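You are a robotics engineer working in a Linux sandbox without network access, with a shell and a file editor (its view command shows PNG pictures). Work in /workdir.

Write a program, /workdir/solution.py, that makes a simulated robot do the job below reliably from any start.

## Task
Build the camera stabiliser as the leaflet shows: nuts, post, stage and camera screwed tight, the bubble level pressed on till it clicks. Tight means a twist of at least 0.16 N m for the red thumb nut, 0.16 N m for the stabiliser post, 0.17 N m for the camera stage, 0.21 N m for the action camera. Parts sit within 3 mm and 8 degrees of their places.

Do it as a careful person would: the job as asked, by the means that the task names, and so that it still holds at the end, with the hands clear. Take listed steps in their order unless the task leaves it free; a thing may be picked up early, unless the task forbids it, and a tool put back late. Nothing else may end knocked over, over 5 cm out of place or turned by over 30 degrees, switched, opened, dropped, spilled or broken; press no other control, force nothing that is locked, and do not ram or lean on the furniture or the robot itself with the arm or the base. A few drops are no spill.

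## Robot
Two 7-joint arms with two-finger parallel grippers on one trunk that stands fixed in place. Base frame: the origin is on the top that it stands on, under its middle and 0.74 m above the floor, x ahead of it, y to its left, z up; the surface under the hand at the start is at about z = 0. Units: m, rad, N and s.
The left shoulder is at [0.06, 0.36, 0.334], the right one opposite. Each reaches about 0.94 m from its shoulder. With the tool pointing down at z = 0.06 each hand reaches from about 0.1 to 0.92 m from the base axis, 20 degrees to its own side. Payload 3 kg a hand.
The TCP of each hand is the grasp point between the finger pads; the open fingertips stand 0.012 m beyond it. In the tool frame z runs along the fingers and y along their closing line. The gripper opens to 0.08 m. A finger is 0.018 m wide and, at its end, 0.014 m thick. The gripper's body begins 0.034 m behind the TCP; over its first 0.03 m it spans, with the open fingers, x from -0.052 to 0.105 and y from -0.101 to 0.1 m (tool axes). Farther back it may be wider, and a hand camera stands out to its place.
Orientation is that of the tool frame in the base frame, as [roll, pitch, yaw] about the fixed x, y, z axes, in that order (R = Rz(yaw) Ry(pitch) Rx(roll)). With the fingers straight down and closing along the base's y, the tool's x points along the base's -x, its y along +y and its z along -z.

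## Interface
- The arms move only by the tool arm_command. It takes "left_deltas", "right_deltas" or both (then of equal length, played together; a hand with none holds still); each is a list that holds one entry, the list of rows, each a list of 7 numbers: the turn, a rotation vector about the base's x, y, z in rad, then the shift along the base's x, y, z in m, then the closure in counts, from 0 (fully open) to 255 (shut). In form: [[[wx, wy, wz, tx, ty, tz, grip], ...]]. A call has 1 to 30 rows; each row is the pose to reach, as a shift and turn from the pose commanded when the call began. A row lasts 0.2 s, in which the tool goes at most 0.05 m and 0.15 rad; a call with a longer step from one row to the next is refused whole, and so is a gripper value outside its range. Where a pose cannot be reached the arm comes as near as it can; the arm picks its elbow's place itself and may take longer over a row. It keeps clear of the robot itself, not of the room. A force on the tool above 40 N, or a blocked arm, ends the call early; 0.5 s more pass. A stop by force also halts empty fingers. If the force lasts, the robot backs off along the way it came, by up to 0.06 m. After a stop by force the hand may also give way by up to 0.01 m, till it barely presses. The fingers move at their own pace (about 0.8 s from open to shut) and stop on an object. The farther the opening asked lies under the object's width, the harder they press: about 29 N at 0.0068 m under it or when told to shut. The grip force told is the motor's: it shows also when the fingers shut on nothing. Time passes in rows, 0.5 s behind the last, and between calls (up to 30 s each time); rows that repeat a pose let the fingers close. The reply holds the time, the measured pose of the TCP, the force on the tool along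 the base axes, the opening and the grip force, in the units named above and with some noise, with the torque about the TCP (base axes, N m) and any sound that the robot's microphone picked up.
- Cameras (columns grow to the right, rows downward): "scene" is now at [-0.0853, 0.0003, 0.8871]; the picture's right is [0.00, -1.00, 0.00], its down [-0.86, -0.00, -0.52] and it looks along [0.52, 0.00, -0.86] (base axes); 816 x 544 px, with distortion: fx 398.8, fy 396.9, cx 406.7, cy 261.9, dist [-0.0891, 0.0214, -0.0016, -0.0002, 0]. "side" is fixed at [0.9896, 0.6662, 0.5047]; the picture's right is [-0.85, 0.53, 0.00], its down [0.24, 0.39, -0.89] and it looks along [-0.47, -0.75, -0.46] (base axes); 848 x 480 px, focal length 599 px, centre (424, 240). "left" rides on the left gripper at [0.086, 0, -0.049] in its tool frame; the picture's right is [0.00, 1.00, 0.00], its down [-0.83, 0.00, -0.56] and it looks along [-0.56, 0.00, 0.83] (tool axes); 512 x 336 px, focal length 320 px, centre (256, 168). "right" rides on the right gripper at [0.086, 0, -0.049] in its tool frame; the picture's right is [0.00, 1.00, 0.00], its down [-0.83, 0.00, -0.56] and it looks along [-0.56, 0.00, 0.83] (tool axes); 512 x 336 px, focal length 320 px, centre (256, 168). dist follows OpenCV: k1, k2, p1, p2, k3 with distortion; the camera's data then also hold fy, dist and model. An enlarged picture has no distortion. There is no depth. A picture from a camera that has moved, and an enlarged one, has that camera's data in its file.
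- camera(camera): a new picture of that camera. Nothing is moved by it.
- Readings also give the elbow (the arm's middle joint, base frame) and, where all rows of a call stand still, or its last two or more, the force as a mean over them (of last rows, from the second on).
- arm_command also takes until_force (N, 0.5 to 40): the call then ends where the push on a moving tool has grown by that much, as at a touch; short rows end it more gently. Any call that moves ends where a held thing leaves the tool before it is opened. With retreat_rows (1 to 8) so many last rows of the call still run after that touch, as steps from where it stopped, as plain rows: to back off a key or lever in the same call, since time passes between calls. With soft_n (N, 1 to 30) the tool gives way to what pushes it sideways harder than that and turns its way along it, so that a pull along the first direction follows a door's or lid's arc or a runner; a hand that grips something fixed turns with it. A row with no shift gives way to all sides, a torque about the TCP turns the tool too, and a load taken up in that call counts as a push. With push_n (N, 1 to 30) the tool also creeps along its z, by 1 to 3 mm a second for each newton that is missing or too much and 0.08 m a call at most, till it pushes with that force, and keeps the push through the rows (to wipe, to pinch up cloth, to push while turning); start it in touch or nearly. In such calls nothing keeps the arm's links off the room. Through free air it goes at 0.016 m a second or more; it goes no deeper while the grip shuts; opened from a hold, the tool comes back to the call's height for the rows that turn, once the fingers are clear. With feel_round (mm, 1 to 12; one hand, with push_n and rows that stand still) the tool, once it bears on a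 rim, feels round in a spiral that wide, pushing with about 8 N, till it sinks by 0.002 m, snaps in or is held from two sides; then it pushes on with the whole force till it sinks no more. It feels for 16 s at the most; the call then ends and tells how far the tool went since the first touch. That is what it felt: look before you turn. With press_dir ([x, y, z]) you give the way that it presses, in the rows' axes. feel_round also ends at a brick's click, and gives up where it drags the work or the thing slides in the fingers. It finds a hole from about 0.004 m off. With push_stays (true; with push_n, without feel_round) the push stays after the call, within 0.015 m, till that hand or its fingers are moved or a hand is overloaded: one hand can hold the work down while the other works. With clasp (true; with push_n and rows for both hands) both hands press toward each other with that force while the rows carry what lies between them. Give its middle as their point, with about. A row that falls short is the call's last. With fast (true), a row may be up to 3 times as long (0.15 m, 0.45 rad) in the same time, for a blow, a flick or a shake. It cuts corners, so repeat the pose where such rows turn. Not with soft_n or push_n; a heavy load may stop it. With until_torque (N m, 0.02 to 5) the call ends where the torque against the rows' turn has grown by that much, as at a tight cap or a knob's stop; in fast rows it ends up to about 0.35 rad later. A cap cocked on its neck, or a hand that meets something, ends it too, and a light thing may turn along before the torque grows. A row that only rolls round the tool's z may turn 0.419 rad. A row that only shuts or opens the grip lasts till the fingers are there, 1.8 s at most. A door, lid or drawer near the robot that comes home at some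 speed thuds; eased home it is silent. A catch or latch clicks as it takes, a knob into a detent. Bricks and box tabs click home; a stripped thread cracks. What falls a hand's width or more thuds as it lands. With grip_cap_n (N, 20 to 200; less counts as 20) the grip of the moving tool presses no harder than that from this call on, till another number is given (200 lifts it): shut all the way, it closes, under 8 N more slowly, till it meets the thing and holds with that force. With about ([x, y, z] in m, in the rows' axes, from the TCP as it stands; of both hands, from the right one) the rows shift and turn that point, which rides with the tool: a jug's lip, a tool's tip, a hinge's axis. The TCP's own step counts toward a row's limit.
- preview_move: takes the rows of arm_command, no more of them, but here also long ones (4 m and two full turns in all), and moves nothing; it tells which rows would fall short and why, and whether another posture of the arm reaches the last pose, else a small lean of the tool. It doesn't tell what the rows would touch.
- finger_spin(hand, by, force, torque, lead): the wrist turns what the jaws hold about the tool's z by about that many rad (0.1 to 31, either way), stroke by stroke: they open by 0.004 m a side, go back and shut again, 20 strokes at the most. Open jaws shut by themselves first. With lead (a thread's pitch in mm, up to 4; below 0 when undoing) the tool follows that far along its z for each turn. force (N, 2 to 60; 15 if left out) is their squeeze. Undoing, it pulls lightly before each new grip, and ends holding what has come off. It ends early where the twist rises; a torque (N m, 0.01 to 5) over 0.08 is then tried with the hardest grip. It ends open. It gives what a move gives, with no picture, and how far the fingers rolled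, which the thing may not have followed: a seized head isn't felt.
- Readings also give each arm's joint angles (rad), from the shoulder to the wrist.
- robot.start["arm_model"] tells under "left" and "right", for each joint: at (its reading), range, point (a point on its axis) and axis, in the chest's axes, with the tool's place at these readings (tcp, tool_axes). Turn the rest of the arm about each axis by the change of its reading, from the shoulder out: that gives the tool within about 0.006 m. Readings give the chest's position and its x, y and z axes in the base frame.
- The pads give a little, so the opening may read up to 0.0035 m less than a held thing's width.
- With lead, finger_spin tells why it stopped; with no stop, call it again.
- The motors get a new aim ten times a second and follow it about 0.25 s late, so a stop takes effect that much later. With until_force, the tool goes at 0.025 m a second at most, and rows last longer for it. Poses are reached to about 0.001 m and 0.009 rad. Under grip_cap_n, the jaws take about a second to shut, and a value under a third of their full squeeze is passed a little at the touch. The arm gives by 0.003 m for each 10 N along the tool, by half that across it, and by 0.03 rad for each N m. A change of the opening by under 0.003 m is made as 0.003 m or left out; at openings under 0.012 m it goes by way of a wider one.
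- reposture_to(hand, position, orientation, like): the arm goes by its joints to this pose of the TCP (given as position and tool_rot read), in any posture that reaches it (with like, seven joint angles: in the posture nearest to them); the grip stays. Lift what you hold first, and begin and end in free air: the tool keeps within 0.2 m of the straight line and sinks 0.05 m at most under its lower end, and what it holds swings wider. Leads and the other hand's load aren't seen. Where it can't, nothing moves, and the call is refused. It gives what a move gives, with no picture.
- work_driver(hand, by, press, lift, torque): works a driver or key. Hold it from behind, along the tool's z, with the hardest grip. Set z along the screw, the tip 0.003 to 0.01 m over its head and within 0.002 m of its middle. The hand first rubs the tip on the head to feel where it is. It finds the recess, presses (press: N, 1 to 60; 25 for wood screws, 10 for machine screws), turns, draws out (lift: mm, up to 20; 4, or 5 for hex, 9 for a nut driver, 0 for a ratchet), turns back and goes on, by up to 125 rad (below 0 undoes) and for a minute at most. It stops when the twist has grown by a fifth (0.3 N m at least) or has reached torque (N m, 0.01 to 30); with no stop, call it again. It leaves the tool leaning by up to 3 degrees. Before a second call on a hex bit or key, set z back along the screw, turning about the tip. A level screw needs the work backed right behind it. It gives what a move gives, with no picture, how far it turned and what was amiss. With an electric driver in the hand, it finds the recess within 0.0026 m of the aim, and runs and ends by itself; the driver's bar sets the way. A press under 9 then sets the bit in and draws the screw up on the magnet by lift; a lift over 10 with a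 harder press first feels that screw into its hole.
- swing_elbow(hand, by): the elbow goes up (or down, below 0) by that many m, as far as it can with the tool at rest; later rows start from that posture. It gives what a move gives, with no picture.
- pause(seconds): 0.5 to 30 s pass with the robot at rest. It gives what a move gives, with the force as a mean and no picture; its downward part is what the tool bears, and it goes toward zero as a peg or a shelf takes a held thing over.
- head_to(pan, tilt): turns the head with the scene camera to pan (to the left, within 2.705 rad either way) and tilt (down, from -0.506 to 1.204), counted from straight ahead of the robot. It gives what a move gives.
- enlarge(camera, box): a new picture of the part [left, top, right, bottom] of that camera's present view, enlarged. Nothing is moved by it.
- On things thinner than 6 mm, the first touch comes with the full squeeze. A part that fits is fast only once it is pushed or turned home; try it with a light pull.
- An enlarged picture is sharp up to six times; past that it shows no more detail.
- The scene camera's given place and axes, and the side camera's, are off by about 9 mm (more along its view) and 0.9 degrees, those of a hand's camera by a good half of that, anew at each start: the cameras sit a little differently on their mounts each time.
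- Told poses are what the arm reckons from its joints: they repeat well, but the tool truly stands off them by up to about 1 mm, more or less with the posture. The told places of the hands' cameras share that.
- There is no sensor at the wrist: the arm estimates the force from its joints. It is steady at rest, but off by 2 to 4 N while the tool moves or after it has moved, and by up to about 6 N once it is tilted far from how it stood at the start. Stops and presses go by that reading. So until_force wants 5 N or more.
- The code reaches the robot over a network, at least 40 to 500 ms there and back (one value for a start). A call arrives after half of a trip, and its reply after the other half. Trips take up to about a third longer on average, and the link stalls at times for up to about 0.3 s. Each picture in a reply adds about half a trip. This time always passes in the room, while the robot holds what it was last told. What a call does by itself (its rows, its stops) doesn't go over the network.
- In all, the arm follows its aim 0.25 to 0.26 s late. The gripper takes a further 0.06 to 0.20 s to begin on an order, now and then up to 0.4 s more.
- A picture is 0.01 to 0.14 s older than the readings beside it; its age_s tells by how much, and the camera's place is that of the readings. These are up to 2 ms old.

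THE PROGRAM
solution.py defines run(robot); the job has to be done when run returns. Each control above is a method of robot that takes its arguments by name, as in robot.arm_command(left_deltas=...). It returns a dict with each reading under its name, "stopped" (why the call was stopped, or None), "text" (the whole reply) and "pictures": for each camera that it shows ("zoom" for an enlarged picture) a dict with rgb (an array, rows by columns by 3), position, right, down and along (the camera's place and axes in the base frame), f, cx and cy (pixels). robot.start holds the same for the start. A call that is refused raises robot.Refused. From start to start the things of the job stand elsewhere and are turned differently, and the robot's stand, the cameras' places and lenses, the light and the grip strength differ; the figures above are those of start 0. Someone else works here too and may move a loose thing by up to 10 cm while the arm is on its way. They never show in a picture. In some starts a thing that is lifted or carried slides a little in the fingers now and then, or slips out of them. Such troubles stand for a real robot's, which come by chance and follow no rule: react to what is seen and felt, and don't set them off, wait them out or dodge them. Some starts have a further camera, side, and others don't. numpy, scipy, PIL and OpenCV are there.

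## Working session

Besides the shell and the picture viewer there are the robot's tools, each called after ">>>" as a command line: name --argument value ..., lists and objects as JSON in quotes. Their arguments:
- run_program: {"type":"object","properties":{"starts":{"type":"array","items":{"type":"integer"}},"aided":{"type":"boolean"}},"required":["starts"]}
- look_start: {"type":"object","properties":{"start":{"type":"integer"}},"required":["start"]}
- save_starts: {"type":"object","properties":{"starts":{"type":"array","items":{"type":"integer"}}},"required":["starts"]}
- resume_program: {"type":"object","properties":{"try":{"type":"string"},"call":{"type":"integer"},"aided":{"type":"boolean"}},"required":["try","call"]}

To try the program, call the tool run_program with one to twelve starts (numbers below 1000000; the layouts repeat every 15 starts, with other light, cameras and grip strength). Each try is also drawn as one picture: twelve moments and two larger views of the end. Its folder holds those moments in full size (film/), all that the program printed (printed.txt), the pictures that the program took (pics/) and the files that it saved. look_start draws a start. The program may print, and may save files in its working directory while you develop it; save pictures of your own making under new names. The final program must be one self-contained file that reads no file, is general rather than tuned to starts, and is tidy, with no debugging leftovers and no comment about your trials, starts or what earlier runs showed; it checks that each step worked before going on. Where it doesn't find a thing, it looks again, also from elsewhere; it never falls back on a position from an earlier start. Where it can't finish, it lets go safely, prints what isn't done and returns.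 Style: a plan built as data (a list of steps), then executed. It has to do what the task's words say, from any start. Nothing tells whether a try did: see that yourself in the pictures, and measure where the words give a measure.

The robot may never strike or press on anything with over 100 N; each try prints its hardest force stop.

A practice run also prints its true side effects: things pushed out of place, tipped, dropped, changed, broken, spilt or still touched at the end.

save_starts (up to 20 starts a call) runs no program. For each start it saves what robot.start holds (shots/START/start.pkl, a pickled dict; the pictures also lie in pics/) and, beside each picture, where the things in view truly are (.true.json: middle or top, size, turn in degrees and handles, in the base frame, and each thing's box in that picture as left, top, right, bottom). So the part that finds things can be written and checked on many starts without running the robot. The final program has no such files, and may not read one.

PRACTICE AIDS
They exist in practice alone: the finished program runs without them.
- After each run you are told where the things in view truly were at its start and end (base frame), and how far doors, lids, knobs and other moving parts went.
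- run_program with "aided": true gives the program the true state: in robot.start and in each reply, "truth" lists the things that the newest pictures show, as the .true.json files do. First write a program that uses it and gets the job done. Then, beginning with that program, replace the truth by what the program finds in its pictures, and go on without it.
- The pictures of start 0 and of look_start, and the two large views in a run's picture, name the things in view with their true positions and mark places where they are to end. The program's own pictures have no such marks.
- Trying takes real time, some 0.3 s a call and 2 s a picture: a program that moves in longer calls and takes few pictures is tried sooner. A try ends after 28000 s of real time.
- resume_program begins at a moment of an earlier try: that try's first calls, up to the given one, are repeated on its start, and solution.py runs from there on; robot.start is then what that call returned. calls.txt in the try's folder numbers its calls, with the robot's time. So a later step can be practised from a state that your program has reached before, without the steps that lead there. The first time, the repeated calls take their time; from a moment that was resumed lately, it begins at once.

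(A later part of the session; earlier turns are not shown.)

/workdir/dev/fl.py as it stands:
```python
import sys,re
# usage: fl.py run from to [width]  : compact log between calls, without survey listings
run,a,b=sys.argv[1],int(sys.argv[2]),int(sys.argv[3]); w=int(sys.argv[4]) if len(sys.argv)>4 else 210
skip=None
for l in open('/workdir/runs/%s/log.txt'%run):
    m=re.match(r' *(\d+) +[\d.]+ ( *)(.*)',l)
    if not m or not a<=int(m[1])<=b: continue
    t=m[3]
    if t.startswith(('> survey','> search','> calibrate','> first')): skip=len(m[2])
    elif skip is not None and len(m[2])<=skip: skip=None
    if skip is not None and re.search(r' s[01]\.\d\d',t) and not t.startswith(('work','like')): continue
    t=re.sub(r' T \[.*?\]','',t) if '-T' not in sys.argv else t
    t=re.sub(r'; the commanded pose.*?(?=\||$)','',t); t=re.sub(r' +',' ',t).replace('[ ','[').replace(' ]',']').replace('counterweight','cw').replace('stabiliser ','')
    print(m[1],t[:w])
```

>>> run_program --starts '[57,58,59,60,61,62,63,64,65,66,67,68]' --aided true

```text
start 57: the program ran to its end; ended at 1363 s after 790 calls; force stops 0; side effects: none; picture: runs/025_start57/film.png
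truly, at the start (base frame, m): large counterweight middle [0.371, -0.273, 0.017], turned -156.0 degrees; large counterweight middle [0.637, -0.135, 0.017], turned 75.0 degrees; small counterweight middle [0.421, -0.099, 0.017], turned 6.0 degrees; large counterweight middle [0.385, -0.199, 0.017], turned -1.0 degrees; large counterweight middle [0.375, -0.393, 0.005], turned 114.0 degrees; small counterweight middle [0.313, -0.109, 0.005], turned -159.0 degrees; bearing ring middle [0.658, 0.023, 0.016], turned 134.0 degrees; gimbal handle middle [0.307, 0.121, 0.015], turned 25.0 degrees; top collar middle [0.419, 0.052, 0.018], turned -67.0 degrees; red thumb nut middle [0.455, -0.199, 0.019], turned 15.0 degrees; red thumb nut middle [0.326, -0.185, 0.007], turned -65.0 degrees; stabiliser post middle [0.41, 0.2, 0.095], turned 90.0 degrees; camera stage middle [0.371, 0.254, 0.026], turned 9.0 degrees; action camera middle [0.603, 0.151, 0.032], turned -25.0 degrees; bubble level middle [0.585, 0.046, 0.019], turned 42.0 degrees; stabiliser foot middle [0.495, 0.0, 0.039], turned 90.0 degrees
truly, at the end (base frame, m): large counterweight middle [0.489, -0.075, 0.039], turned -161.0 degrees; large counterweight middle [0.498, 0.068, 0.029], turned -2.0 degrees; small counterweight middle [0.498, 0.068, 0.048], turned -40.0 degrees; large counterweight middle [0.488, -0.076, 0.029], turned -26.0 degrees; large counterweight middle [0.498, 0.068, 0.039], turned -143.0 degrees; small counterweight middle [0.489, -0.075, 0.048], turned -78.0 degrees; bearing ring middle [0.493, -0.004, 0.143], turned -153.0 degrees; gimbal handle middle [0.518, -0.006, 0.127], turned 85.0 degrees; top collar middle [0.494, -0.004, 0.173], turned -77.0 degrees; red thumb nut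 middle [0.498, 0.068, 0.06], turned 161.0 degrees; red thumb nut middle [0.489, -0.076, 0.06], turned -118.0 degrees; stabiliser post middle [0.493, -0.004, 0.107], turned -150.0 degrees; camera stage middle [0.493, -0.004, 0.193], turned 174.0 degrees; action camera middle [0.497, -0.004, 0.227], turned 87.0 degrees; bubble level middle [0.493, -0.004, 0.253], turned 98.0 degrees; tour t-shirt middle [0.286, -0.486, 0.035], its own corners (two of the hem, then the upper outer ends) [[0.262, -0.426, 0.001], [0.309, -0.477, 0.001], [0.276, -0.592, 0.001], [0.247, -0.51, 0.001]], the middle of its top edge [0.265, -0.502, 0.077], 17% lying open
put on a small counterweight: the small counterweight slipped out of the fingers
put on the handle: the gimbal handle slipped out of the fingers
screw on the stage: the camera stage slipped out of the fingers
left 0 t 1363.2 wall 2314

start 58: the program ran to its end; ended at 1465 s after 770 calls; force stops 0; side effects: none; picture: runs/025_start58/film.png
truly, at the start (base frame, m): large counterweight middle [0.405, -0.395, 0.017], turned 90.0 degrees; large counterweight middle [0.614, -0.152, 0.017], turned 114.0 degrees; small counterweight middle [0.647, -0.509, 0.005], turned 15.0 degrees; large counterweight middle [0.569, -0.243, 0.017], turned 122.0 degrees; large counterweight middle [0.474, -0.391, 0.017], turned -29.0 degrees; small counterweight middle [0.424, -0.151, 0.017], turned -94.0 degrees; bearing ring middle [0.663, -0.231, 0.016], turned -115.0 degrees; gimbal handle middle [0.351, 0.217, 0.02], turned 170.0 degrees; top collar middle [0.674, 0.092, 0.012], turned -53.0 degrees; red thumb nut middle [0.387, -0.477, 0.007], turned 82.0 degrees; red thumb nut middle [0.475, -0.227,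 0.019], turned -3.0 degrees; stabiliser post middle [0.41, 0.1, 0.095], turned 90.0 degrees; camera stage middle [0.358, 0.014, 0.026], turned 17.0 degrees; action camera middle [0.54, 0.153, 0.032], turned -48.0 degrees; bubble level middle [0.412, -0.064, 0.019], turned -164.0 degrees; stabiliser foot middle [0.495, -0.1, 0.039], turned 90.0 degrees
truly, at the end (base frame, m): large counterweight middle [0.482, -0.175, 0.039], turned 102.0 degrees; large counterweight middle [0.494, -0.031, 0.029], turned 46.0 degrees; small counterweight middle [0.482, -0.175, 0.048], turned 90.0 degrees; large counterweight middle [0.482, -0.174, 0.029], turned 45.0 degrees; large counterweight middle [0.494, -0.032, 0.039], turned -77.0 degrees; small counterweight middle [0.494, -0.031, 0.048], turned -99.0 degrees; bearing ring middle [0.487, -0.103, 0.144], turned -32.0 degrees; gimbal handle middle [0.513, -0.105, 0.127], turned 86.0 degrees; top collar middle [0.488, -0.103, 0.173], turned -53.0 degrees; red thumb nut middle [0.482, -0.175, 0.06], turned -169.0 degrees; red thumb nut middle [0.494, -0.031, 0.06], turned 122.0 degrees; stabiliser post middle [0.488, -0.103, 0.107], turned -153.0 degrees; camera stage middle [0.488, -0.103, 0.193], turned 171.0 degrees; action camera middle [0.491, -0.103, 0.227], turned 91.0 degrees; bubble level middle [0.488, -0.103, 0.253], turned 162.0 degrees; tour t-shirt middle [0.286, -0.586, 0.035], its own corners (two of the hem, then the upper outer ends) [[0.262, -0.526, 0.001], [0.309, -0.577, 0.001], [0.276, -0.692, 0.001], [0.247, -0.61, 0.001]], the middle of its top edge [0.265, -0.602, 0.077], 17% lying open
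put on the handle: the gimbal handle slipped out of the fingers
screw on the camera: the fingers did not close well on the action camera
screw on the camera: the fingers did not close well on the action camera
left 0 t 1465.2 wall 2345

start 59: the program ran to its end; ended at 1256 s after 603 calls; force stops 0; side effects: rig post on the floor; picture: runs/025_start59/film.png
truly, at the start (base frame, m): large counterweight middle [0.278, -0.369, 0.005], turned -67.0 degrees; large counterweight middle [0.416, -0.383, 0.017], turned -41.0 degrees; small counterweight middle [0.625, -0.323, 0.017], turned 87.0 degrees; large counterweight middle [0.374, -0.205, 0.017], turned -16.0 degrees; large counterweight middle [0.563, -0.314, 0.017], turned -178.0 degrees; small counterweight middle [0.643, -0.143, 0.017], turned 179.0 degrees; bearing ring middle [0.674, 0.064, 0.011], turned 155.0 degrees; gimbal handle middle [0.408, 0.047, 0.026], turned 29.0 degrees; top collar middle [0.456, 0.22, 0.018], turned -134.0 degrees; red thumb nut middle [0.564, -0.427, 0.019], turned -50.0 degrees; red thumb nut middle [0.569, -0.169, 0.019], turned 161.0 degrees; stabiliser post middle [0.41, 0.1, 0.095], turned 90.0 degrees; camera stage middle [0.509, 0.139, 0.026], turned 134.0 degrees; action camera middle [0.61, 0.086, 0.032], turned 111.0 degrees; bubble level middle [0.556, -0.118, 0.019], turned 142.0 degrees; stabiliser foot middle [0.495, -0.1, 0.039], turned 90.0 degrees
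truly, at the end (base frame, m): large counterweight middle [0.494, -0.172, 0.039], turned -37.0 degrees; large counterweight middle [0.496, -0.027, 0.039], turned 16.0 degrees; small counterweight middle [0.494, -0.171, 0.048], turned -4.0 degrees; large counterweight middle [0.497, -0.028, 0.029], turned 44.0 degrees; large counterweight middle [0.495, -0.172, 0.029], turned -90.0 degrees; small counterweight middle [0.496, -0.028, 0.048], turned 89.0 degrees; bearing ring middle [0.675, 0.064, 0.011], turned 155.0 degrees; gimbal handle middle [0.409, 0.047, 0.026], turned 29.0 degrees; top collar middle [0.456, 0.22, 0.018], turned -134.0 degrees; red thumb nut middle [0.495, -0.172, 0.06], turned 34.0 degrees; red thumb nut middle [0.496, -0.028, 0.06], turned 84.0 degrees; stabiliser post middle [0.942, -0.007, -0.729], turned 106.0 degrees; camera stage middle [0.509, 0.139, 0.026], turned 134.0 degrees; action camera middle [0.61, 0.085, 0.032], turned 111.0 degrees; bubble level middle [0.563, 0.209, 0.019], turned 142.0 degrees; tour t-shirt middle [0.286, -0.586, 0.035], its own corners (two of the hem, then the upper outer ends) [[0.262, -0.526, 0.001], [0.309, -0.577, 0.001], [0.275, -0.692, 0.001], [0.247, -0.611, 0.001]], the middle of its top edge [0.264, -0.602, 0.077], 17% lying open
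put on a large counterweight: the fingers met something on their way to the large counterweight
screw on the post: the stabiliser post has come off its thread
screw on the post: the stabiliser post is not on its pin
screw on the post: the stabiliser post is not where it was seen
screw on the post: no stabiliser post is to be seen
screw on the post: the stabiliser post is not where it was seen
screw on the post: no stabiliser post is to be seen
screw on the post: the stabiliser post is not where it was seen
screw on the post: no stabiliser post is to be seen
screw on the post: the two views of the stabiliser post do not agree
screw on the post: the two views of the stabiliser post do not agree
left 10 t 1256.2 wall 2167

start 60: the program ran to its end; ended at 1492 s after 752 calls; force stops 1, the hardest at 41 N; side effects: none; picture: runs/025_start60/film.png
truly, at the start (base frame, m): large counterweight middle [0.311, -0.319, 0.005], turned -131.0 degrees; large counterweight middle [0.411, -0.161, 0.017], turned -104.0 degrees; small counterweight middle [0.495, -0.149, 0.017], turned 82.0 degrees; large counterweight middle [0.621, -0.231, 0.017], turned -150.0 degrees; large counterweight middle [0.571, -0.392, 0.005], turned 117.0 degrees; small counterweight middle [0.426, -0.358, 0.013], turned 2.0 degrees; bearing ring middle [0.671, -0.051, 0.012], turned -159.0 degrees; gimbal handle middle [0.395, 0.27, 0.052], turned -147.0 degrees; top collar middle [0.641, 0.302, 0.018], turned -47.0 degrees; red thumb nut middle [0.374, -0.051, 0.019], turned -92.0 degrees; red thumb nut middle [0.331, -0.241, 0.013], turned 81.0 degrees; stabiliser post middle [0.41, 0.2, 0.095], turned 90.0 degrees; camera stage middle [0.484, 0.296, 0.026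], turned 102.0 degrees; action camera middle [0.551, 0.274, 0.032], turned 89.0 degrees; bubble level middle [0.655, 0.109, 0.019], turned -105.0 degrees; tour t-shirt middle [0.286, -0.486, 0.035], its own corners (two of the hem, then the upper outer ends) [[0.262, -0.426, 0.001], [0.309, -0.477, 0.001], [0.275, -0.592, 0.001], [0.247, -0.511, 0.001]], the middle of its top edge [0.264, -0.502, 0.077], 17% lying open
truly, at the end (base frame, m): large counterweight middle [0.5, 0.071, 0.039], turned -46.0 degrees; large counterweight middle [0.5, 0.07, 0.029], turned 179.0 degrees; small counterweight middle [0.494, -0.073, 0.048], turned 20.0 degrees; large counterweight middle [0.494, -0.073, 0.029], turned 135.0 degrees; large counterweight middle [0.494, -0.073, 0.039], turned -154.0 degrees; small counterweight middle [0.5, 0.071, 0.048], turned 60.0 degrees; bearing ring middle [0.498, -0.001, 0.144], turned -136.0 degrees; gimbal handle middle [0.522, -0.003, 0.126], turned 84.0 degrees; top collar middle [0.498, -0.001, 0.174], turned -141.0 degrees; red thumb nut middle [0.5, 0.071, 0.06], turned -149.0 degrees; red thumb nut middle [0.494, -0.073, 0.06], turned 101.0 degrees; stabiliser post middle [0.497, -0.001, 0.107], turned 31.0 degrees; camera stage middle [0.497, -0.001, 0.193], turned 158.0 degrees; action camera middle [0.501, -0.001, 0.227], turned 89.0 degrees; bubble level middle [0.497, -0.001, 0.253], turned -153.0 degrees; tour t-shirt middle [0.286, -0.486, 0.035], its own corners (two of the hem, then the upper outer ends) [[0.262, -0.426, 0.001], [0.309, -0.477, 0.001], [0.275, -0.592, 0.001], [0.247, -0.511, 0.001]], the middle of its top edge [0.265, -0.502, 0.077], 17% lying open
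put on a small counterweight: the small counterweight slipped out of the fingers
screw on a thumb nut: the fingers met something on their way to the red thumb nut
left 0 t 1492.2 wall 2367

start 61: the program ran to its end; ended at 1430 s after 792 calls; force stops 0; side effects: none; picture: runs/025_start61/film.png
truly, at the start (base frame, m): large counterweight middle [0.63, -0.295, 0.017], turned 69.0 degrees; large counterweight middle [0.332, -0.467, 0.011], turned 168.0 degrees; small counterweight middle [0.376, -0.366, 0.017], turned -1.0 degrees; large counterweight middle [0.582, -0.505, 0.005], turned 66.0 degrees; large counterweight middle [0.585, -0.395, 0.017], turned 144.0 degrees; small counterweight middle [0.298, -0.373, 0.005], turned 19.0 degrees; bearing ring middle [0.648, 0.237, 0.016], turned 28.0 degrees; gimbal handle middle [0.48, 0.174, 0.026], turned -58.0 degrees; top collar middle [0.618, 0.138, 0.018], turned -149.0 degrees; red thumb nut middle [0.613, -0.186, 0.019], turned -155.0 degrees; red thumb nut middle [0.486, -0.459, 0.012], turned -59.0 degrees; stabiliser post middle [0.41, 0.1, 0.095], turned 90.0 degrees; camera stage middle [0.498, 0.107, 0.026], turned 151.0 degrees; action camera middle [0.347, 0.132, 0.032], turned -121.0 degrees; bubble level middle [0.607, -0.068, 0.019], turned -95.0 degrees; stabiliser foot middle [0.495, -0.1, 0.039], turned 90.0 degrees
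truly, at the end (base frame, m): large counterweight middle [0.56, -0.075, 0.029], turned 75.0 degrees; large counterweight middle [0.427, -0.13, 0.039], turned 41.0 degrees; small counterweight middle [0.561, -0.075, 0.048], turned -157.0 degrees; large counterweight middle [0.56, -0.075, 0.039], turned 74.0 degrees; large counterweight middle [0.427, -0.13, 0.029], turned 152.0 degrees; small counterweight middle [0.427, -0.129, 0.048], turned 27.0 degrees; bearing ring middle [0.494, -0.102, 0.144], turned -125.0 degrees; gimbal handle middle [0.503, -0.125, 0.126], turned 22.0 degrees; top collar middle [0.494, -0.103, 0.173], turned 40.0 degrees; red thumb nut middle [0.56, -0.075, 0.06], turned 53.0 degrees; red thumb nut middle [0.427, -0.13, 0.06], turned -35.0 degrees; stabiliser post middle [0.494, -0.102, 0.107], turned 139.0 degrees; camera stage middle [0.494, -0.102, 0.193], turned -164.0 degrees; action camera middle [0.495, -0.106, 0.227], turned 19.0 degrees; bubble level middle [0.494, -0.102, 0.253], turned -72.0 degrees; tour t-shirt middle [0.286, -0.586, 0.035], its own corners (two of the hem, then the upper outer ends) [[0.262, -0.526, 0.001], [0.309, -0.577, 0.001], [0.276, -0.692, 0.001], [0.247, -0.61, 0.001]], the middle of its top edge [0.265, -0.602, 0.077], 17% lying open
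screw on the stage: the work is not where it was
screw on the camera: the fingers did not close well on the action camera
screw on the camera: the fingers did not close well on the action camera
left 0 t 1429.5 wall 2351

start 62: the program ran to its end; ended at 1460 s after 716 calls; force stops 0; side effects: none; picture: runs/025_start62/film.png
truly, at the start (base frame, m): large counterweight middle [0.59, -0.055, 0.017], turned -90.0 degrees; large counterweight middle [0.472, -0.225, 0.017], turned 42.0 degrees; small counterweight middle [0.304, -0.273, 0.005], turned 148.0 degrees; large counterweight middle [0.402, -0.356, 0.015], turned -125.0 degrees; large counterweight middle [0.567, -0.416, 0.005], turned -33.0 degrees; small counterweight middle [0.611, -0.164, 0.017], turned -88.0 degrees; bearing ring middle [0.521, 0.341, 0.016], turned -9.0 degrees; gimbal handle middle [0.293, 0.26, 0.014], turned 146.0 degrees; top collar middle [0.62, 0.031, 0.018], turned 68.0 degrees; red thumb nut middle [0.632, -0.372, 0.007], turned -25.0 degrees; red thumb nut middle [0.452, -0.132, 0.019], turned -91.0 degrees; stabiliser post middle [0.41, 0.2, 0.095], turned 90.0 degrees; camera stage middle [0.382, 0.078, 0.026], turned 119.0 degrees; action camera middle [0.56, 0.176, 0.032], turned -178.0 degrees; bubble level middle [0.402, 0.012, 0.019], turned 0.0 degrees; stabiliser foot middle [0.495, 0.0, 0.039], turned 90.0 degrees
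truly, at the end (base frame, m): large counterweight middle [0.496, 0.069, 0.029], turned 2.0 degrees; large counterweight middle [0.488, -0.074, 0.029], turned 115.0 degrees; small counterweight middle [0.488, -0.074, 0.048], turned -101.0 degrees; large counterweight middle [0.496, 0.069, 0.039], turned -55.0 degrees; large counterweight middle [0.487, -0.074, 0.039], turned 71.0 degrees; small counterweight middle [0.496, 0.069, 0.048], turned -17.0 degrees; bearing ring middle [0.492, -0.002, 0.144], turned -90.0 degrees; gimbal handle middle [0.517, -0.003, 0.126], turned 87.0 degrees; top collar middle [0.492, -0.002, 0.173], turned -87.0 degrees; red thumb nut middle [0.487, -0.074, 0.06], turned 144.0 degrees; red thumb nut middle [0.496, 0.07, 0.06], turned -121.0 degrees; stabiliser post middle [0.492, -0.002, 0.107], turned -147.0 degrees; camera stage middle [0.492, -0.002, 0.193], turned -165.0 degrees; action camera middle [0.495, -0.003, 0.227], turned 82.0 degrees; bubble level middle [0.492, -0.002, 0.253], turned -13.0 degrees; tour t-shirt middle [0.287, -0.486, 0.035], its own corners (two of the hem, then the upper outer ends) [[0.262, -0.426, 0.001], [0.309, -0.477, 0.001], [0.276, -0.592, 0.001], [0.247, -0.51, 0.001]], the middle of its top edge [0.265, -0.502, 0.077], 17% lying open
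screw on a thumb nut: the red thumb nut slipped out of the fingers
left 0 t 1460.1 wall 2324

start 63: the program ran to its end; ended at 1310 s after 741 calls; force stops 0; side effects: none; picture: runs/025_start63/film.png
truly, at the start (base frame, m): large counterweight middle [0.641, -0.276, 0.017], turned 5.0 degrees; large counterweight middle [0.315, -0.053, 0.005], turned 48.0 degrees; small counterweight middle [0.526, -0.389, 0.005], turned -36.0 degrees; large counterweight middle [0.42, -0.099, 0.017], turned -99.0 degrees; large counterweight middle [0.45, -0.397, 0.005], turned -14.0 degrees; small counterweight middle [0.36, -0.126, 0.017], turned -91.0 degrees; bearing ring middle [0.64, 0.161, 0.016], turned 86.0 degrees; gimbal handle middle [0.286, 0.246, 0.014], turned -170.0 degrees; top collar middle [0.435, 0.311, 0.018], turned 153.0 degrees; red thumb nut middle [0.351, -0.32, 0.019], turned -131.0 degrees; red thumb nut middle [0.635, -0.13, 0.019], turned -20.0 degrees; stabiliser post middle [0.41, 0.2, 0.095], turned 90.0 degrees; camera stage middle [0.39, 0.111, 0.026], turned 117.0 degrees; action camera middle [0.511, 0.246, 0.032], turned 102.0 degrees; bubble level middle [0.57, 0.021, 0.019], turned -154.0 degrees; stabiliser foot middle [0.495, 0.0, 0.039], turned 90.0 degrees
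truly, at the end (base frame, m): large counterweight middle [0.499, 0.073, 0.039], turned 84.0 degrees; large counterweight middle [0.484, -0.071, 0.029], turned 88.0 degrees; small counterweight middle [0.485, -0.071, 0.048], turned 3.0 degrees; large counterweight middle [0.5, 0.072, 0.029], turned -149.0 degrees; large counterweight middle [0.484, -0.07, 0.039], turned 57.0 degrees; small counterweight middle [0.499, 0.073, 0.048], turned -179.0 degrees; bearing ring middle [0.492, 0.001, 0.144], turned -4.0 degrees; gimbal handle middle [0.517, -0.001, 0.126], turned 85.0 degrees; top collar middle [0.492, 0.001, 0.173], turned -142.0 degrees; red thumb nut middle [0.485, -0.071, 0.06], turned 170.0 degrees; red thumb nut middle [0.499, 0.073, 0.06], turned -60.0 degrees; stabiliser post middle [0.492, 0.001, 0.107], turned 64.0 degrees; camera stage middle [0.492, 0.001, 0.193], turned -146.0 degrees; action camera middle [0.495, -0.001, 0.227], turned 63.0 degrees; bubble level middle [0.492, 0.001, 0.253], turned 155.0 degrees; tour t-shirt middle [0.286, -0.486, 0.035], its own corners (two of the hem, then the upper outer ends) [[0.262, -0.426, 0.001], [0.309, -0.477, 0.001], [0.275, -0.592, 0.001], [0.247, -0.511, 0.001]], the middle of its top edge [0.264, -0.502, 0.077], 17% lying open
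put on a large counterweight: the large counterweight slipped out of the fingers
put on a small counterweight: the small counterweight has moved
left 0 t 1309.7 wall 2111

start 64: the program ran to its end; ended at 1413 s after 733 calls; force stops 0; side effects: none; picture: runs/025_start64/film.png
truly, at the start (base frame, m): large counterweight middle [0.464, -0.23, 0.017], turned -125.0 degrees; large counterweight middle [0.291, -0.277, 0.005], turned -38.0 degrees; small counterweight middle [0.575, -0.354, 0.014], turned -171.0 degrees; large counterweight middle [0.338, -0.108, 0.014], turned 137.0 degrees; large counterweight middle [0.645, -0.184, 0.017], turned 28.0 degrees; small counterweight middle [0.47, -0.314, 0.017], turned 48.0 degrees; bearing ring middle [0.378, 0.324, 0.016], turned -86.0 degrees; gimbal handle middle [0.307, 0.241, 0.015], turned 24.0 degrees; top collar middle [0.335, 0.046, 0.012], turned 131.0 degrees; red thumb nut middle [0.336, -0.356, 0.01], turned -21.0 degrees; red thumb nut middle [0.645, -0.364, 0.007], turned 118.0 degrees; stabiliser post middle [0.41, 0.2, 0.095], turned 90.0 degrees; camera stage middle [0.409, 0.098, 0.026], turned -137.0 degrees; action camera middle [0.532, 0.161, 0.032], turned 36.0 degrees; bubble level middle [0.636, 0.015, 0.019], turned 111.0 degrees; stabiliser foot middle [0.495, 0.0, 0.039], turned 90.0 degrees
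truly, at the end (base frame, m): large counterweight middle [0.492, -0.073, 0.029], turned 158.0 degrees; large counterweight middle [0.492, -0.073, 0.039], turned -38.0 degrees; small counterweight middle [0.491, -0.073, 0.048], turned -170.0 degrees; large counterweight middle [0.496, 0.072, 0.029], turned 48.0 degrees; large counterweight middle [0.496, 0.072, 0.039], turned -61.0 degrees; small counterweight middle [0.496, 0.071, 0.048], turned 151.0 degrees; bearing ring middle [0.494, 0.0, 0.144], turned 177.0 degrees; gimbal handle middle [0.519, -0.001, 0.126], turned 88.0 degrees; top collar middle [0.494, 0.0, 0.173], turned 30.0 degrees; red thumb nut middle [0.492, -0.072, 0.06], turned 49.0 degrees; red thumb nut middle [0.496, 0.071, 0.06], turned -124.0 degrees; stabiliser post middle [0.494, 0.0, 0.107], turned 62.0 degrees; camera stage middle [0.494, 0.0, 0.193], turned -49.0 degrees; action camera middle [0.497, 0.0, 0.227], turned 91.0 degrees; bubble level middle [0.494, 0.0, 0.253], turned 81.0 degrees; tour t-shirt middle [0.286, -0.486, 0.035], its own corners (two of the hem, then the upper outer ends) [[0.262, -0.426, 0.001], [0.309, -0.477, 0.001], [0.275, -0.592, 0.001], [0.247, -0.511, 0.001]], the middle of its top edge [0.264, -0.502, 0.077], 17% lying open
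left 0 t 1412.5 wall 2287

start 65: the program ran to its end; ended at 1378 s after 706 calls; force stops 0; side effects: none; picture: runs/025_start65/film.png
truly, at the start (base frame, m): large counterweight middle [0.574, -0.135, 0.017], turned 63.0 degrees; large counterweight middle [0.378, -0.227, 0.017], turned -5.0 degrees; small counterweight middle [0.419, -0.105, 0.017], turned 56.0 degrees; large counterweight middle [0.624, -0.225, 0.017], turned -132.0 degrees; large counterweight middle [0.349, -0.072, 0.017], turned 141.0 degrees; small counterweight middle [0.391, -0.167, 0.017], turned 96.0 degrees; bearing ring middle [0.545, 0.301, 0.016], turned -135.0 degrees; gimbal handle middle [0.296, 0.151, 0.014], turned 161.0 degrees; top collar middle [0.576, 0.033, 0.018], turned 37.0 degrees; red thumb nut middle [0.567, -0.3, 0.019], turned 173.0 degrees; red thumb nut middle [0.519, -0.37, 0.007], turned -117.0 degrees; stabiliser post middle [0.41, 0.2, 0.095], turned 90.0 degrees; camera stage middle [0.466, 0.201, 0.026], turned 66.0 degrees; action camera middle [0.336, 0.288, 0.029], turned 6.0 degrees; bubble level middle [0.625, 0.365, 0.011], turned -6.0 degrees; stabiliser foot middle [0.495, 0.0, 0.039], turned 90.0 degrees
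truly, at the end (base frame, m): large counterweight middle [0.496, 0.071, 0.029], turned 51.0 degrees; large counterweight middle [0.497, 0.07, 0.039], turned -63.0 degrees; small counterweight middle [0.496, 0.071, 0.048], turned 0.0 degrees; large counterweight middle [0.494, -0.073, 0.039], turned 138.0 degrees; large counterweight middle [0.494, -0.074, 0.029], turned 98.0 degrees; small counterweight middle [0.494, -0.073, 0.048], turned 72.0 degrees; bearing ring middle [0.496, -0.002, 0.144], turned 163.0 degrees; gimbal handle middle [0.52, -0.003, 0.126], turned 87.0 degrees; top collar middle [0.496, -0.001, 0.174], turned 111.0 degrees; red thumb nut middle [0.497, 0.07, 0.06], turned 91.0 degrees; red thumb nut middle [0.494, -0.073, 0.06], turned 2.0 degrees; stabiliser post middle [0.495, -0.002, 0.107], turned -121.0 degrees; camera stage middle [0.495, -0.002, 0.193], turned -21.0 degrees; action camera middle [0.499, -0.001, 0.227], turned 91.0 degrees; bubble level middle [0.495, -0.002, 0.253], turned -38.0 degrees; tour t-shirt middle [0.286, -0.486, 0.035], its own corners (two of the hem, then the upper outer ends) [[0.262, -0.426, 0.001], [0.309, -0.477, 0.001], [0.275, -0.592, 0.001], [0.247, -0.511, 0.001]], the middle of its top edge [0.264, -0.502, 0.077], 17% lying open
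screw on the camera: the fingers did not close well on the action camera
left 0 t 1378.3 wall 2181

start 66: the program ran to its end; ended at 1495 s after 750 calls; force stops 0; side effects: none; picture: runs/025_start66/film.png
truly, at the start (base frame, m): large counterweight middle [0.637, -0.244, 0.017], turned 132.0 degrees; large counterweight middle [0.456, -0.245, 0.017], turned 112.0 degrees; small counterweight middle [0.62, -0.162, 0.017], turned -105.0 degrees; large counterweight middle [0.39, -0.518, 0.005], turned -178.0 degrees; large counterweight middle [0.361, -0.23, 0.017], turned -129.0 degrees; small counterweight middle [0.598, -0.5, 0.005], turned -10.0 degrees; bearing ring middle [0.352, -0.064, 0.016], turned 173.0 degrees; gimbal handle middle [0.549, 0.085, 0.026], turned -3.0 degrees; top collar middle [0.628, -0.063, 0.018], turned -65.0 degrees; red thumb nut middle [0.555, -0.194, 0.019], turned 68.0 degrees; red thumb nut middle [0.463, -0.325, 0.019], turned -152.0 degrees; stabiliser post middle [0.41, 0.1, 0.095], turned 90.0 degrees; camera stage middle [0.483, 0.057, 0.026], turned 125.0 degrees; action camera middle [0.325, 0.174, 0.025], turned 0.0 degrees; bubble level middle [0.654, -0.012, 0.019], turned 23.0 degrees; stabiliser foot middle [0.495, -0.1, 0.039], turned 90.0 degrees
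truly, at the end (base frame, m): large counterweight middle [0.498, -0.027, 0.039], turned 49.0 degrees; large counterweight middle [0.498, -0.027, 0.029], turned 38.0 degrees; small counterweight middle [0.499, -0.027, 0.048], turned -29.0 degrees; large counterweight middle [0.499, -0.171, 0.039], turned -88.0 degrees; large counterweight middle [0.499, -0.17, 0.029], turned -55.0 degrees; small counterweight middle [0.499, -0.171, 0.048], turned 66.0 degrees; bearing ring middle [0.498, -0.098, 0.143], turned -104.0 degrees; gimbal handle middle [0.524, -0.099, 0.127], turned 90.0 degrees; top collar middle [0.499, -0.099, 0.173], turned 5.0 degrees; red thumb nut middle [0.498, -0.027, 0.06], turned -22.0 degrees; red thumb nut middle [0.499, -0.171, 0.06], turned 126.0 degrees; stabiliser post middle [0.499, -0.099, 0.107], turned 162.0 degrees; camera stage middle [0.499, -0.099, 0.193], turned -132.0 degrees; action camera middle [0.502, -0.099, 0.227], turned 93.0 degrees; bubble level middle [0.499, -0.099, 0.253], turned 53.0 degrees; tour t-shirt middle [0.286, -0.586, 0.035], its own corners (two of the hem, then the upper outer ends) [[0.262, -0.526, 0.001], [0.309, -0.577, 0.001], [0.275, -0.692, 0.001], [0.247, -0.611, 0.001]], the middle of its top edge [0.264, -0.602, 0.077], 17% lying open
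screw on the camera: the fingers did not close well on the action camera
screw on the camera: the action camera has moved
left 0 t 1494.4 wall 2433

start 67: the program ran to its end; ended at 1207 s after 671 calls; force stops 0; side effects: none; picture: runs/025_start67/film.png
truly, at the start (base frame, m): large counterweight middle [0.569, -0.291, 0.005], turned 128.0 degrees; large counterweight middle [0.423, -0.179, 0.017], turned -175.0 degrees; small counterweight middle [0.612, 0.078, 0.017], turned -75.0 degrees; large counterweight middle [0.576, -0.143, 0.017], turned -29.0 degrees; large counterweight middle [0.347, -0.264, 0.012], turned 1.0 degrees; small counterweight middle [0.33, 0.033, 0.011], turned 152.0 degrees; bearing ring middle [0.619, 0.194, 0.016], turned 107.0 degrees; gimbal handle middle [0.292, 0.288, 0.014], turned -157.0 degrees; top collar middle [0.658, 0.399, 0.018], turned -30.0 degrees; red thumb nut middle [0.423, -0.04, 0.019], turned -132.0 degrees; red thumb nut middle [0.461, -0.263, 0.013], turned -178.0 degrees; stabiliser post middle [0.41, 0.3, 0.095], turned 90.0 degrees; camera stage middle [0.459, 0.377, 0.026], turned -66.0 degrees; action camera middle [0.559, 0.285, 0.032], turned 139.0 degrees; bubble level middle [0.637, 0.446, 0.019], turned -179.0 degrees; stabiliser foot middle [0.495, 0.1, 0.039], turned 90.0 degrees
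truly, at the end (base frame, m): large counterweight middle [0.491, 0.028, 0.039], turned -145.0 degrees; large counterweight middle [0.491, 0.028, 0.029], turned 110.0 degrees; small counterweight middle [0.498, 0.171, 0.048], turned -121.0 degrees; large counterweight middle [0.498, 0.171, 0.029], turned -118.0 degrees; large counterweight middle [0.498, 0.172, 0.039], turned 34.0 degrees; small counterweight middle [0.491, 0.028, 0.048], turned -28.0 degrees; bearing ring middle [0.494, 0.1, 0.144], turned 47.0 degrees; gimbal handle middle [0.519, 0.099, 0.126], turned 88.0 degrees; top collar middle [0.495, 0.1, 0.173], turned -133.0 degrees; red thumb nut middle [0.498, 0.172, 0.06], turned -169.0 degrees; red thumb nut middle [0.491, 0.028, 0.06], turned -135.0 degrees; stabiliser post middle [0.495, 0.1, 0.107], turned -136.0 degrees; camera stage middle [0.495, 0.1, 0.193], turned -111.0 degrees; action camera middle [0.498, 0.1, 0.227], turned 91.0 degrees; bubble level middle [0.495, 0.1, 0.253], turned 148.0 degrees; orange patch lead middle [0.34, 0.65, 0.003]
left 0 t 1206.6 wall 2036

start 68: the program ran to its end; ended at 1578 s after 832 calls; force stops 0; side effects: none; picture: runs/025_start68/film.png
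truly, at the start (base frame, m): large counterweight middle [0.369, -0.409, 0.017], turned 173.0 degrees; large counterweight middle [0.325, -0.301, 0.011], turned 178.0 degrees; small counterweight middle [0.553, -0.433, 0.017], turned 110.0 degrees; large counterweight middle [0.471, -0.42, 0.017], turned 93.0 degrees; large counterweight middle [0.564, -0.29, 0.017], turned -155.0 degrees; small counterweight middle [0.6, -0.149, 0.017], turned 160.0 degrees; bearing ring middle [0.617, -0.079, 0.016], turned 113.0 degrees; gimbal handle middle [0.56, 0.074, 0.026], turned 146.0 degrees; top collar middle [0.663, 0.145, 0.018], turned 164.0 degrees; red thumb nut middle [0.498, -0.494, 0.007], turned -161.0 degrees; red thumb nut middle [0.368, -0.227, 0.019], turned -48.0 degrees; stabiliser post middle [0.41, 0.1, 0.095], turned 90.0 degrees; camera stage middle [0.478, 0.082, 0.026], turned -179.0 degrees; action camera middle [0.364, 0.015, 0.032], turned -44.0 degrees; bubble level middle [0.686, 0.04, 0.011], turned 113.0 degrees; tour t-shirt middle [0.286, -0.586, 0.035], its own corners (two of the hem, then the upper outer ends) [[0.262, -0.526, 0.001], [0.309, -0.577, 0.001], [0.276, -0.692, 0.001], [0.247, -0.61, 0.001]], the middle of its top edge [0.265, -0.602, 0.077], 17% lying open
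truly, at the end (base frame, m): large counterweight middle [0.495, -0.172, 0.039], turned -146.0 degrees; large counterweight middle [0.495, -0.172, 0.029], turned 105.0 degrees; small counterweight middle [0.495, -0.172, 0.048], turned -167.0 degrees; large counterweight middle [0.499, -0.028, 0.039], turned -175.0 degrees; large counterweight middle [0.499, -0.027, 0.029], turned -83.0 degrees; small counterweight middle [0.499, -0.028, 0.048], turned 156.0 degrees; bearing ring middle [0.497, -0.099, 0.144], turned 36.0 degrees; gimbal handle middle [0.522, -0.1, 0.126], turned 89.0 degrees; top collar middle [0.497, -0.099, 0.173], turned -129.0 degrees; red thumb nut middle [0.495, -0.171, 0.06], turned -57.0 degrees; red thumb nut middle [0.499, -0.027, 0.06], turned -34.0 degrees; stabiliser post middle [0.497, -0.099, 0.107], turned -163.0 degrees; camera stage middle [0.497, -0.099, 0.193], turned 71.0 degrees; action camera middle [0.5, -0.099, 0.227], turned 91.0 degrees; bubble level middle [0.497, -0.099, 0.253], turned 138.0 degrees; tour t-shirt middle [0.286, -0.586, 0.035], its own corners (two of the hem, then the upper outer ends) [[0.262, -0.526, 0.001], [0.309, -0.577, 0.001], [0.276, -0.692, 0.001], [0.247, -0.61, 0.001]], the middle of its top edge [0.265, -0.602, 0.077], 17% lying open
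put on a large counterweight: the fingers did not close well on the large counterweight
screw on the camera: the action camera does not lie in the fingers as it should
left 0 t 1578.3 wall 2448
```

```bash
cd /workdir; n=$(grep -n "STEP 11" runs/025_start59/log.txt | head -1 | awk '{print $2}'); echo $n; python dev/fl.py 025_start59 $n $((n+50)) 200 -T | grep -v " work 0" | head -90
```

```text
388
388 . l n3 g150 p [566.3 208.7 82.8] yaw -0.5 tilt 0.4 F [0.2, -1.0, -3.0] T [0.15, 0.0, -0.02] gap 32.9 gf 0 el 0.59 q 
388 cpu lay_down 23
388 cpu restage 25
388 === STEP 11 screw on the post wall 1222
388 > fetch 
388 > examine left post
389 . l n10 g0 p [332.1 100.8 288.3] yaw -0.3 tilt 0.4 F [2.3, -1.0, -1.5] T [0.06, 0.37, -0.03] gap 79.6 gf 0 el 0.64 q [0.2 -0.5 0.5 2.7 0.3 1. 0.5] 
391 . l n13 g0 p [412.7 158.7 255.7] yaw -90.2 tilt 0.2 F [2.1, -1.9, 0.9] T [0.03, 0.17, -0.02] gap 79.6 gf 0 el 0.66 q [0.4 -0.3 0.1 2.6 0.1 0.8 -1.1] 
392 post [414.1 100.1 12.] yaw 0.7 tilt 0.0 s0.58 | err [4.1 0.1 -0.5] true yaw 90.0 tilt 0
392 > grip left post 
393 . l n3 g165 p [413.7 100.3 212.9] yaw -89.4 tilt 0.3 F [1.8, 1.5, -2.2] T [-0.27, 0.24, -0.09] gap 27.9 gf 0 el 0.66 q 
394 likeness grip 0.61 post [414.1 100.7 12.] yaw 0.7 tilt 0.0 s0.58 | err [4.1 0.7 -0.5] true yaw 90.0 tilt 0
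395 . l n1 g165 p [414.1 101.1 203.1] yaw -89.4 tilt 0.3 F [2.3, 0.0, -1.3] T [-0.08, 0.27, -0.03] gap 27.9 gf 0 el 0.66 q 
396 . l n5 g165 _force=8 p [414.3 101.6 158.3] yaw -89.4 tilt 0.3 F [2.4, -0.9, -1.4] T [0.15, 0.11, 0.09] gap 27.9 gf 0 el 0.65 q 
397 . l n1 g255 p [413.7 101.4 158.3] yaw -89.4 tilt 0.1 F [2.9, -0.9, -1.5] T [0.15, 0.31, 0.03] gap 14.0 gf 26 el 0.65 q 
397 grasp [414.1 100.1 158.] yaw 90.7 tilt 180.0 gap 28 margin 18 cost 0.00 load [-0.4 0. 146.3] yaw 90.0 tilt 179.9
398 . l n3 g255 p [413.9 101.7 177.3] yaw -89.5 tilt 0.1 F [1.4, -0.5, -3.3] T [0.06, 0.27, -0.05] gap 14.0 gf 26 el 0.65 q 
399 . l n2 g255 p [413.8 101. 213.4] yaw -89.4 tilt 0.1 F [0.4, -1.0, -3.8] T [0.18, 0.05, 0.01] gap 14.0 gf 26 el 0.66 q 
400 . l n17 g255 p [494.9 -99.6 226.6] yaw -0.8 tilt 0.1 F [2.5, -2.1, -0.6] T [0.23, 0.14, 0.0] gap 14.0 gf 26 el 0.60 q [0.6 0.4 0.3 1.9 -0.1 0.9 0.9] 
401 . l n2 g255 p [495.2 -99.2 226.8] yaw 24.6 tilt 0.1 F [3.9, -1.3, -1.7] T [0.05, 0.42, 0.03] gap 14.0 gf 26 el 0.60 q 
401 > thread_on left 
401 > line_up left 
402 likeness measure_load 0.40 post [502.1 -99.7 79.] yaw 114.5 tilt 2.3 s0.58 | err [1.8 -1. -1.6] true yaw -156.0 tilt 1
403 . l n1 g255 p [499.2 -100.8 228.3] yaw 24.3 tilt 2.1 F [1.8, -0.1, -2.1] T [-0.14, 0.13, -0.07] gap 14.0 gf 26 el 0.60 q 
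404 likeness measure_load 0.41 post [501.1 -101.3 79.2] yaw 114.3 tilt 0.3 s0.58 | err [2.8 -0.5 -2.3] true yaw -156.0 tilt 2
405 . l n1 g255 p [498.5 -99.4 228.8] yaw 24.3 tilt 2.1 F [2.2, -1.2, -2.5] T [-0.03, 0.34, 0.0] gap 14.0 gf 26 el 0.60 q 
406 likeness measure_load 0.43 post [500.4 -99.8 79.2] yaw 114.3 tilt 0.2 s0.58 | err [2.2 -0. -3.3] true yaw -156.0 tilt 2
406 tip [499.5 -99.6 35.5] home [498.2 -100.7 173.3] yaw -155.7 tilt 177.7 load [-7.3 -1. 149.1] yaw 90.0 tilt 177.7 foot [499.2 -99.5 12.] yaw 89.5 tilt 0.0
407 . l n5 g255 p [498.3 -99.5 187.5] yaw 24.3 tilt 2.1 F [0.6, -0.3, 1.1] T [-0.09, 0.17, 0.03] gap 14.0 gf 26 el 0.58 q 
408 . l n4 g255 p [498.3 -101.4 187.1] yaw 24.3 tilt 2.1 F [1.6, -1.2, 0.4] T [0.08, 0.1, 0.1] gap 14.0 gf 26 el 0.58 q 
409 . l n3 g255 _force=8 p [499. -101.1 181.7] yaw 24.3 tilt 2.0 F [2.4, -1.5, -0.8] T [0.25, 0.09, 0.04] gap 14.0 gf 27 el 0.58 q stopped in row 3: F was asked
409 > turn_tight left 
410 . l n30 g255 torque=0.4 p [502.5 -101.4 182.5] yaw 150.2 tilt 2.4 F [1.4, -1.2, 1.5] T [0.03, 0.47, -0.03] gap 14.0 gf 26 el 0.56 q [0. 0.6 0.9 1.9 -0.6 0.9 -2.5] 
411 . l n4 g255 torque=0.4 p [502.4 -102.4 182.2] yaw 119.0 tilt 2.4 F [-0.4, -0.9, 1.8] T [-0.02, 0.2, -0.06] gap 14.0 gf 26 el 0.55 q 
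412 . l n2 g255 p [502. -102.3 182.2] yaw 115.9 tilt 2.5 F [-0.4, -0.4, 1.1] T [0.05, 0.12, -0.22] gap 14.0 gf 26 el 0.55 q 
413 . l n1 g172 p [501.9 -102.1 182.1] yaw 116.1 tilt 2.5 F [-0.5, -0.4, -2.3] T [0.09, 0.02, -0.23] gap 26.0 gf 0 el 0.55 q 
413 twist 0.01 turned 0
414 . l n1 g172 p [500.8 -99.7 181.4] yaw 116.0 tilt 0.2 F [1.3, -2.0, -1.7] T [0.33, 0.01, 0.09] gap 26.0 gf 0 el 0.55 q 
415 . l n13 g172 p [501.6 -99.5 181.6] yaw 40.8 tilt 0.2 F [0.9, 0.0, -2.1] T [0.02, 0.18, -0.07] gap 26.0 gf 0 el 0.59 q [0.7 0.4 0.1 1.9 -0.1 0.8 1.6] heard: thud, thud
416 . l n1 g255 p [501.5 -99.6 181.5] yaw 40.7 tilt 0.2 F [0.8, 0.0, -2.0] T [0.04, 0.13, 0.01] gap 0.0 gf 20 el 0.59 q 
416 FAILED the post has come off its thread
417 . l n1 g216 p [501.5 -99.6 181.4] yaw 40.7 tilt 0.2 F [0.8, 0.0, -2.1] T [0.04, 0.13, 0.0] gap 12.0 gf 0 el 0.59 q 
418 . l n3 g216 p [501. -99.7 236.3] yaw 40.7 tilt 0.3 F [1.3, 1.2, -3.3] T [-0.11, 0.11, -0.1] gap 12.0 gf 0 el 0.60 q 
418 > free_hands
419 . l n1 g178 p [501.1 -99.8 236.3] yaw 40.7 tilt 0.2 F [1.3, 1.2, -3.2] T [-0.12, 0.12, -0.1] gap 24.1 gf 0 el 0.60 q 
420 . l n3 g178 p [501.6 -99.6 291.9] yaw 40.7 tilt 0.2 F [1.1, 0.6, -2.1] T [-0.15, 0.06, -0.1] gap 24.1 gf 0 el 0.61 q 
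420 > survey
421 . l n3 g178 p [500.7 -98.7 379.2] yaw 40.7 tilt 0.2 F [0.2, -1.5, -0.5] T [0.27, 0.21, 0.0] gap 24.1 gf 0 el 0.62 q 
422 . l repo n1 g0 p [359.7 619.7 360.3] yaw 34.3 tilt 0.1 F [2.7, -0.6, -0.4] T [0.01, 0.22, 0.04] gap 24.1 gf 0 el 0.65 q 
425 === STEP 11 screw on the post wall 1304
425 > sight left post
426 . l n18 g0 p [438.7 -99.5 284.4] yaw 0.1 tilt 0.2 F [0.5, -1.3, -0.9] T [0.04, 0.03, 0.12] gap 79.8 gf 0 el 0.63 q [0.3 0.2 0.6 2. -0.2 1. 1.] 
428 . l n30 g0 p [495.1 -154.4 284.7] yaw 121.6 tilt 0.1 F [-0.2, 0.1, -2.8] T [-0.21, -0.03, -0.19] gap 79.8 gf 0 el 0.54 q [0. 0.8 1.1 1.6 -0.7 1.3 -2.9] 
429 . l n5 g0 p [503.2 -161.4 284.6] yaw 90.0 tilt 0.1 F [0.6, 0.3, -0.7] T [-0.02, 0.14, 0.01] gap 79.8 gf 0 el 0.52 q 
430 height 8.4 False post [501.1 -98.7 32.4] yaw -153.9 tilt 0.4 s0.58 | err [-440.5 -92. 843.9] true yaw 106.0 tilt 90 foot foot [500.2 -99.4 12.] yaw 89.4 tilt 0.0 s0.00 | err [5.2 0.6 -0.1] true yaw 89
430 > free_hands
431 . l n1 g0 p [503.1 -161.4 284.6] yaw 90.1 tilt 0.1 F [0.6, 0.4, -0.7] T [-0.03, 0.14, 0.02] gap 79.8 gf 0 el 0.52 q 
432 . l n3 g0 p [502. -162.5 340.1] yaw 90.1 tilt 0.2 F [0.9, 0.7, -2.3] T [-0.12, 0.16, -0.02] gap 79.8 gf 0 el 0.54 q 
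432 > survey
433 . l n3 g0 p [480.6 -135.6 378.8] yaw 90.2 tilt 0.1 F [0.8, -1.0, -2.3] T [0.07, -0.06, -0.07] gap 79.8 gf 0 el 0.56 q 
434 . l repo n1 g0 p [360.4 620.1 360.4] yaw 34.2 tilt 0.1 F [1.7, -1.0, -0.9] T [0.02, 0.25, -0.05] gap 79.8 gf 0 el 0.65 q 
437 cpu survey 13
437 === STEP 11 screw on the post wall 1345
437 > fetch 
437 > examine left post
438 . l n11 g0 p [338.4 198.7 279.1] yaw 0.1 tilt 0.2 F [1.6, -0.8, -0.3] T [-0.24, 0.42, -0.12] gap 79.8 gf 0 el 0.63 q [0.2 -0.7 0.3 2.8 0.2 1. 0.3] 
```

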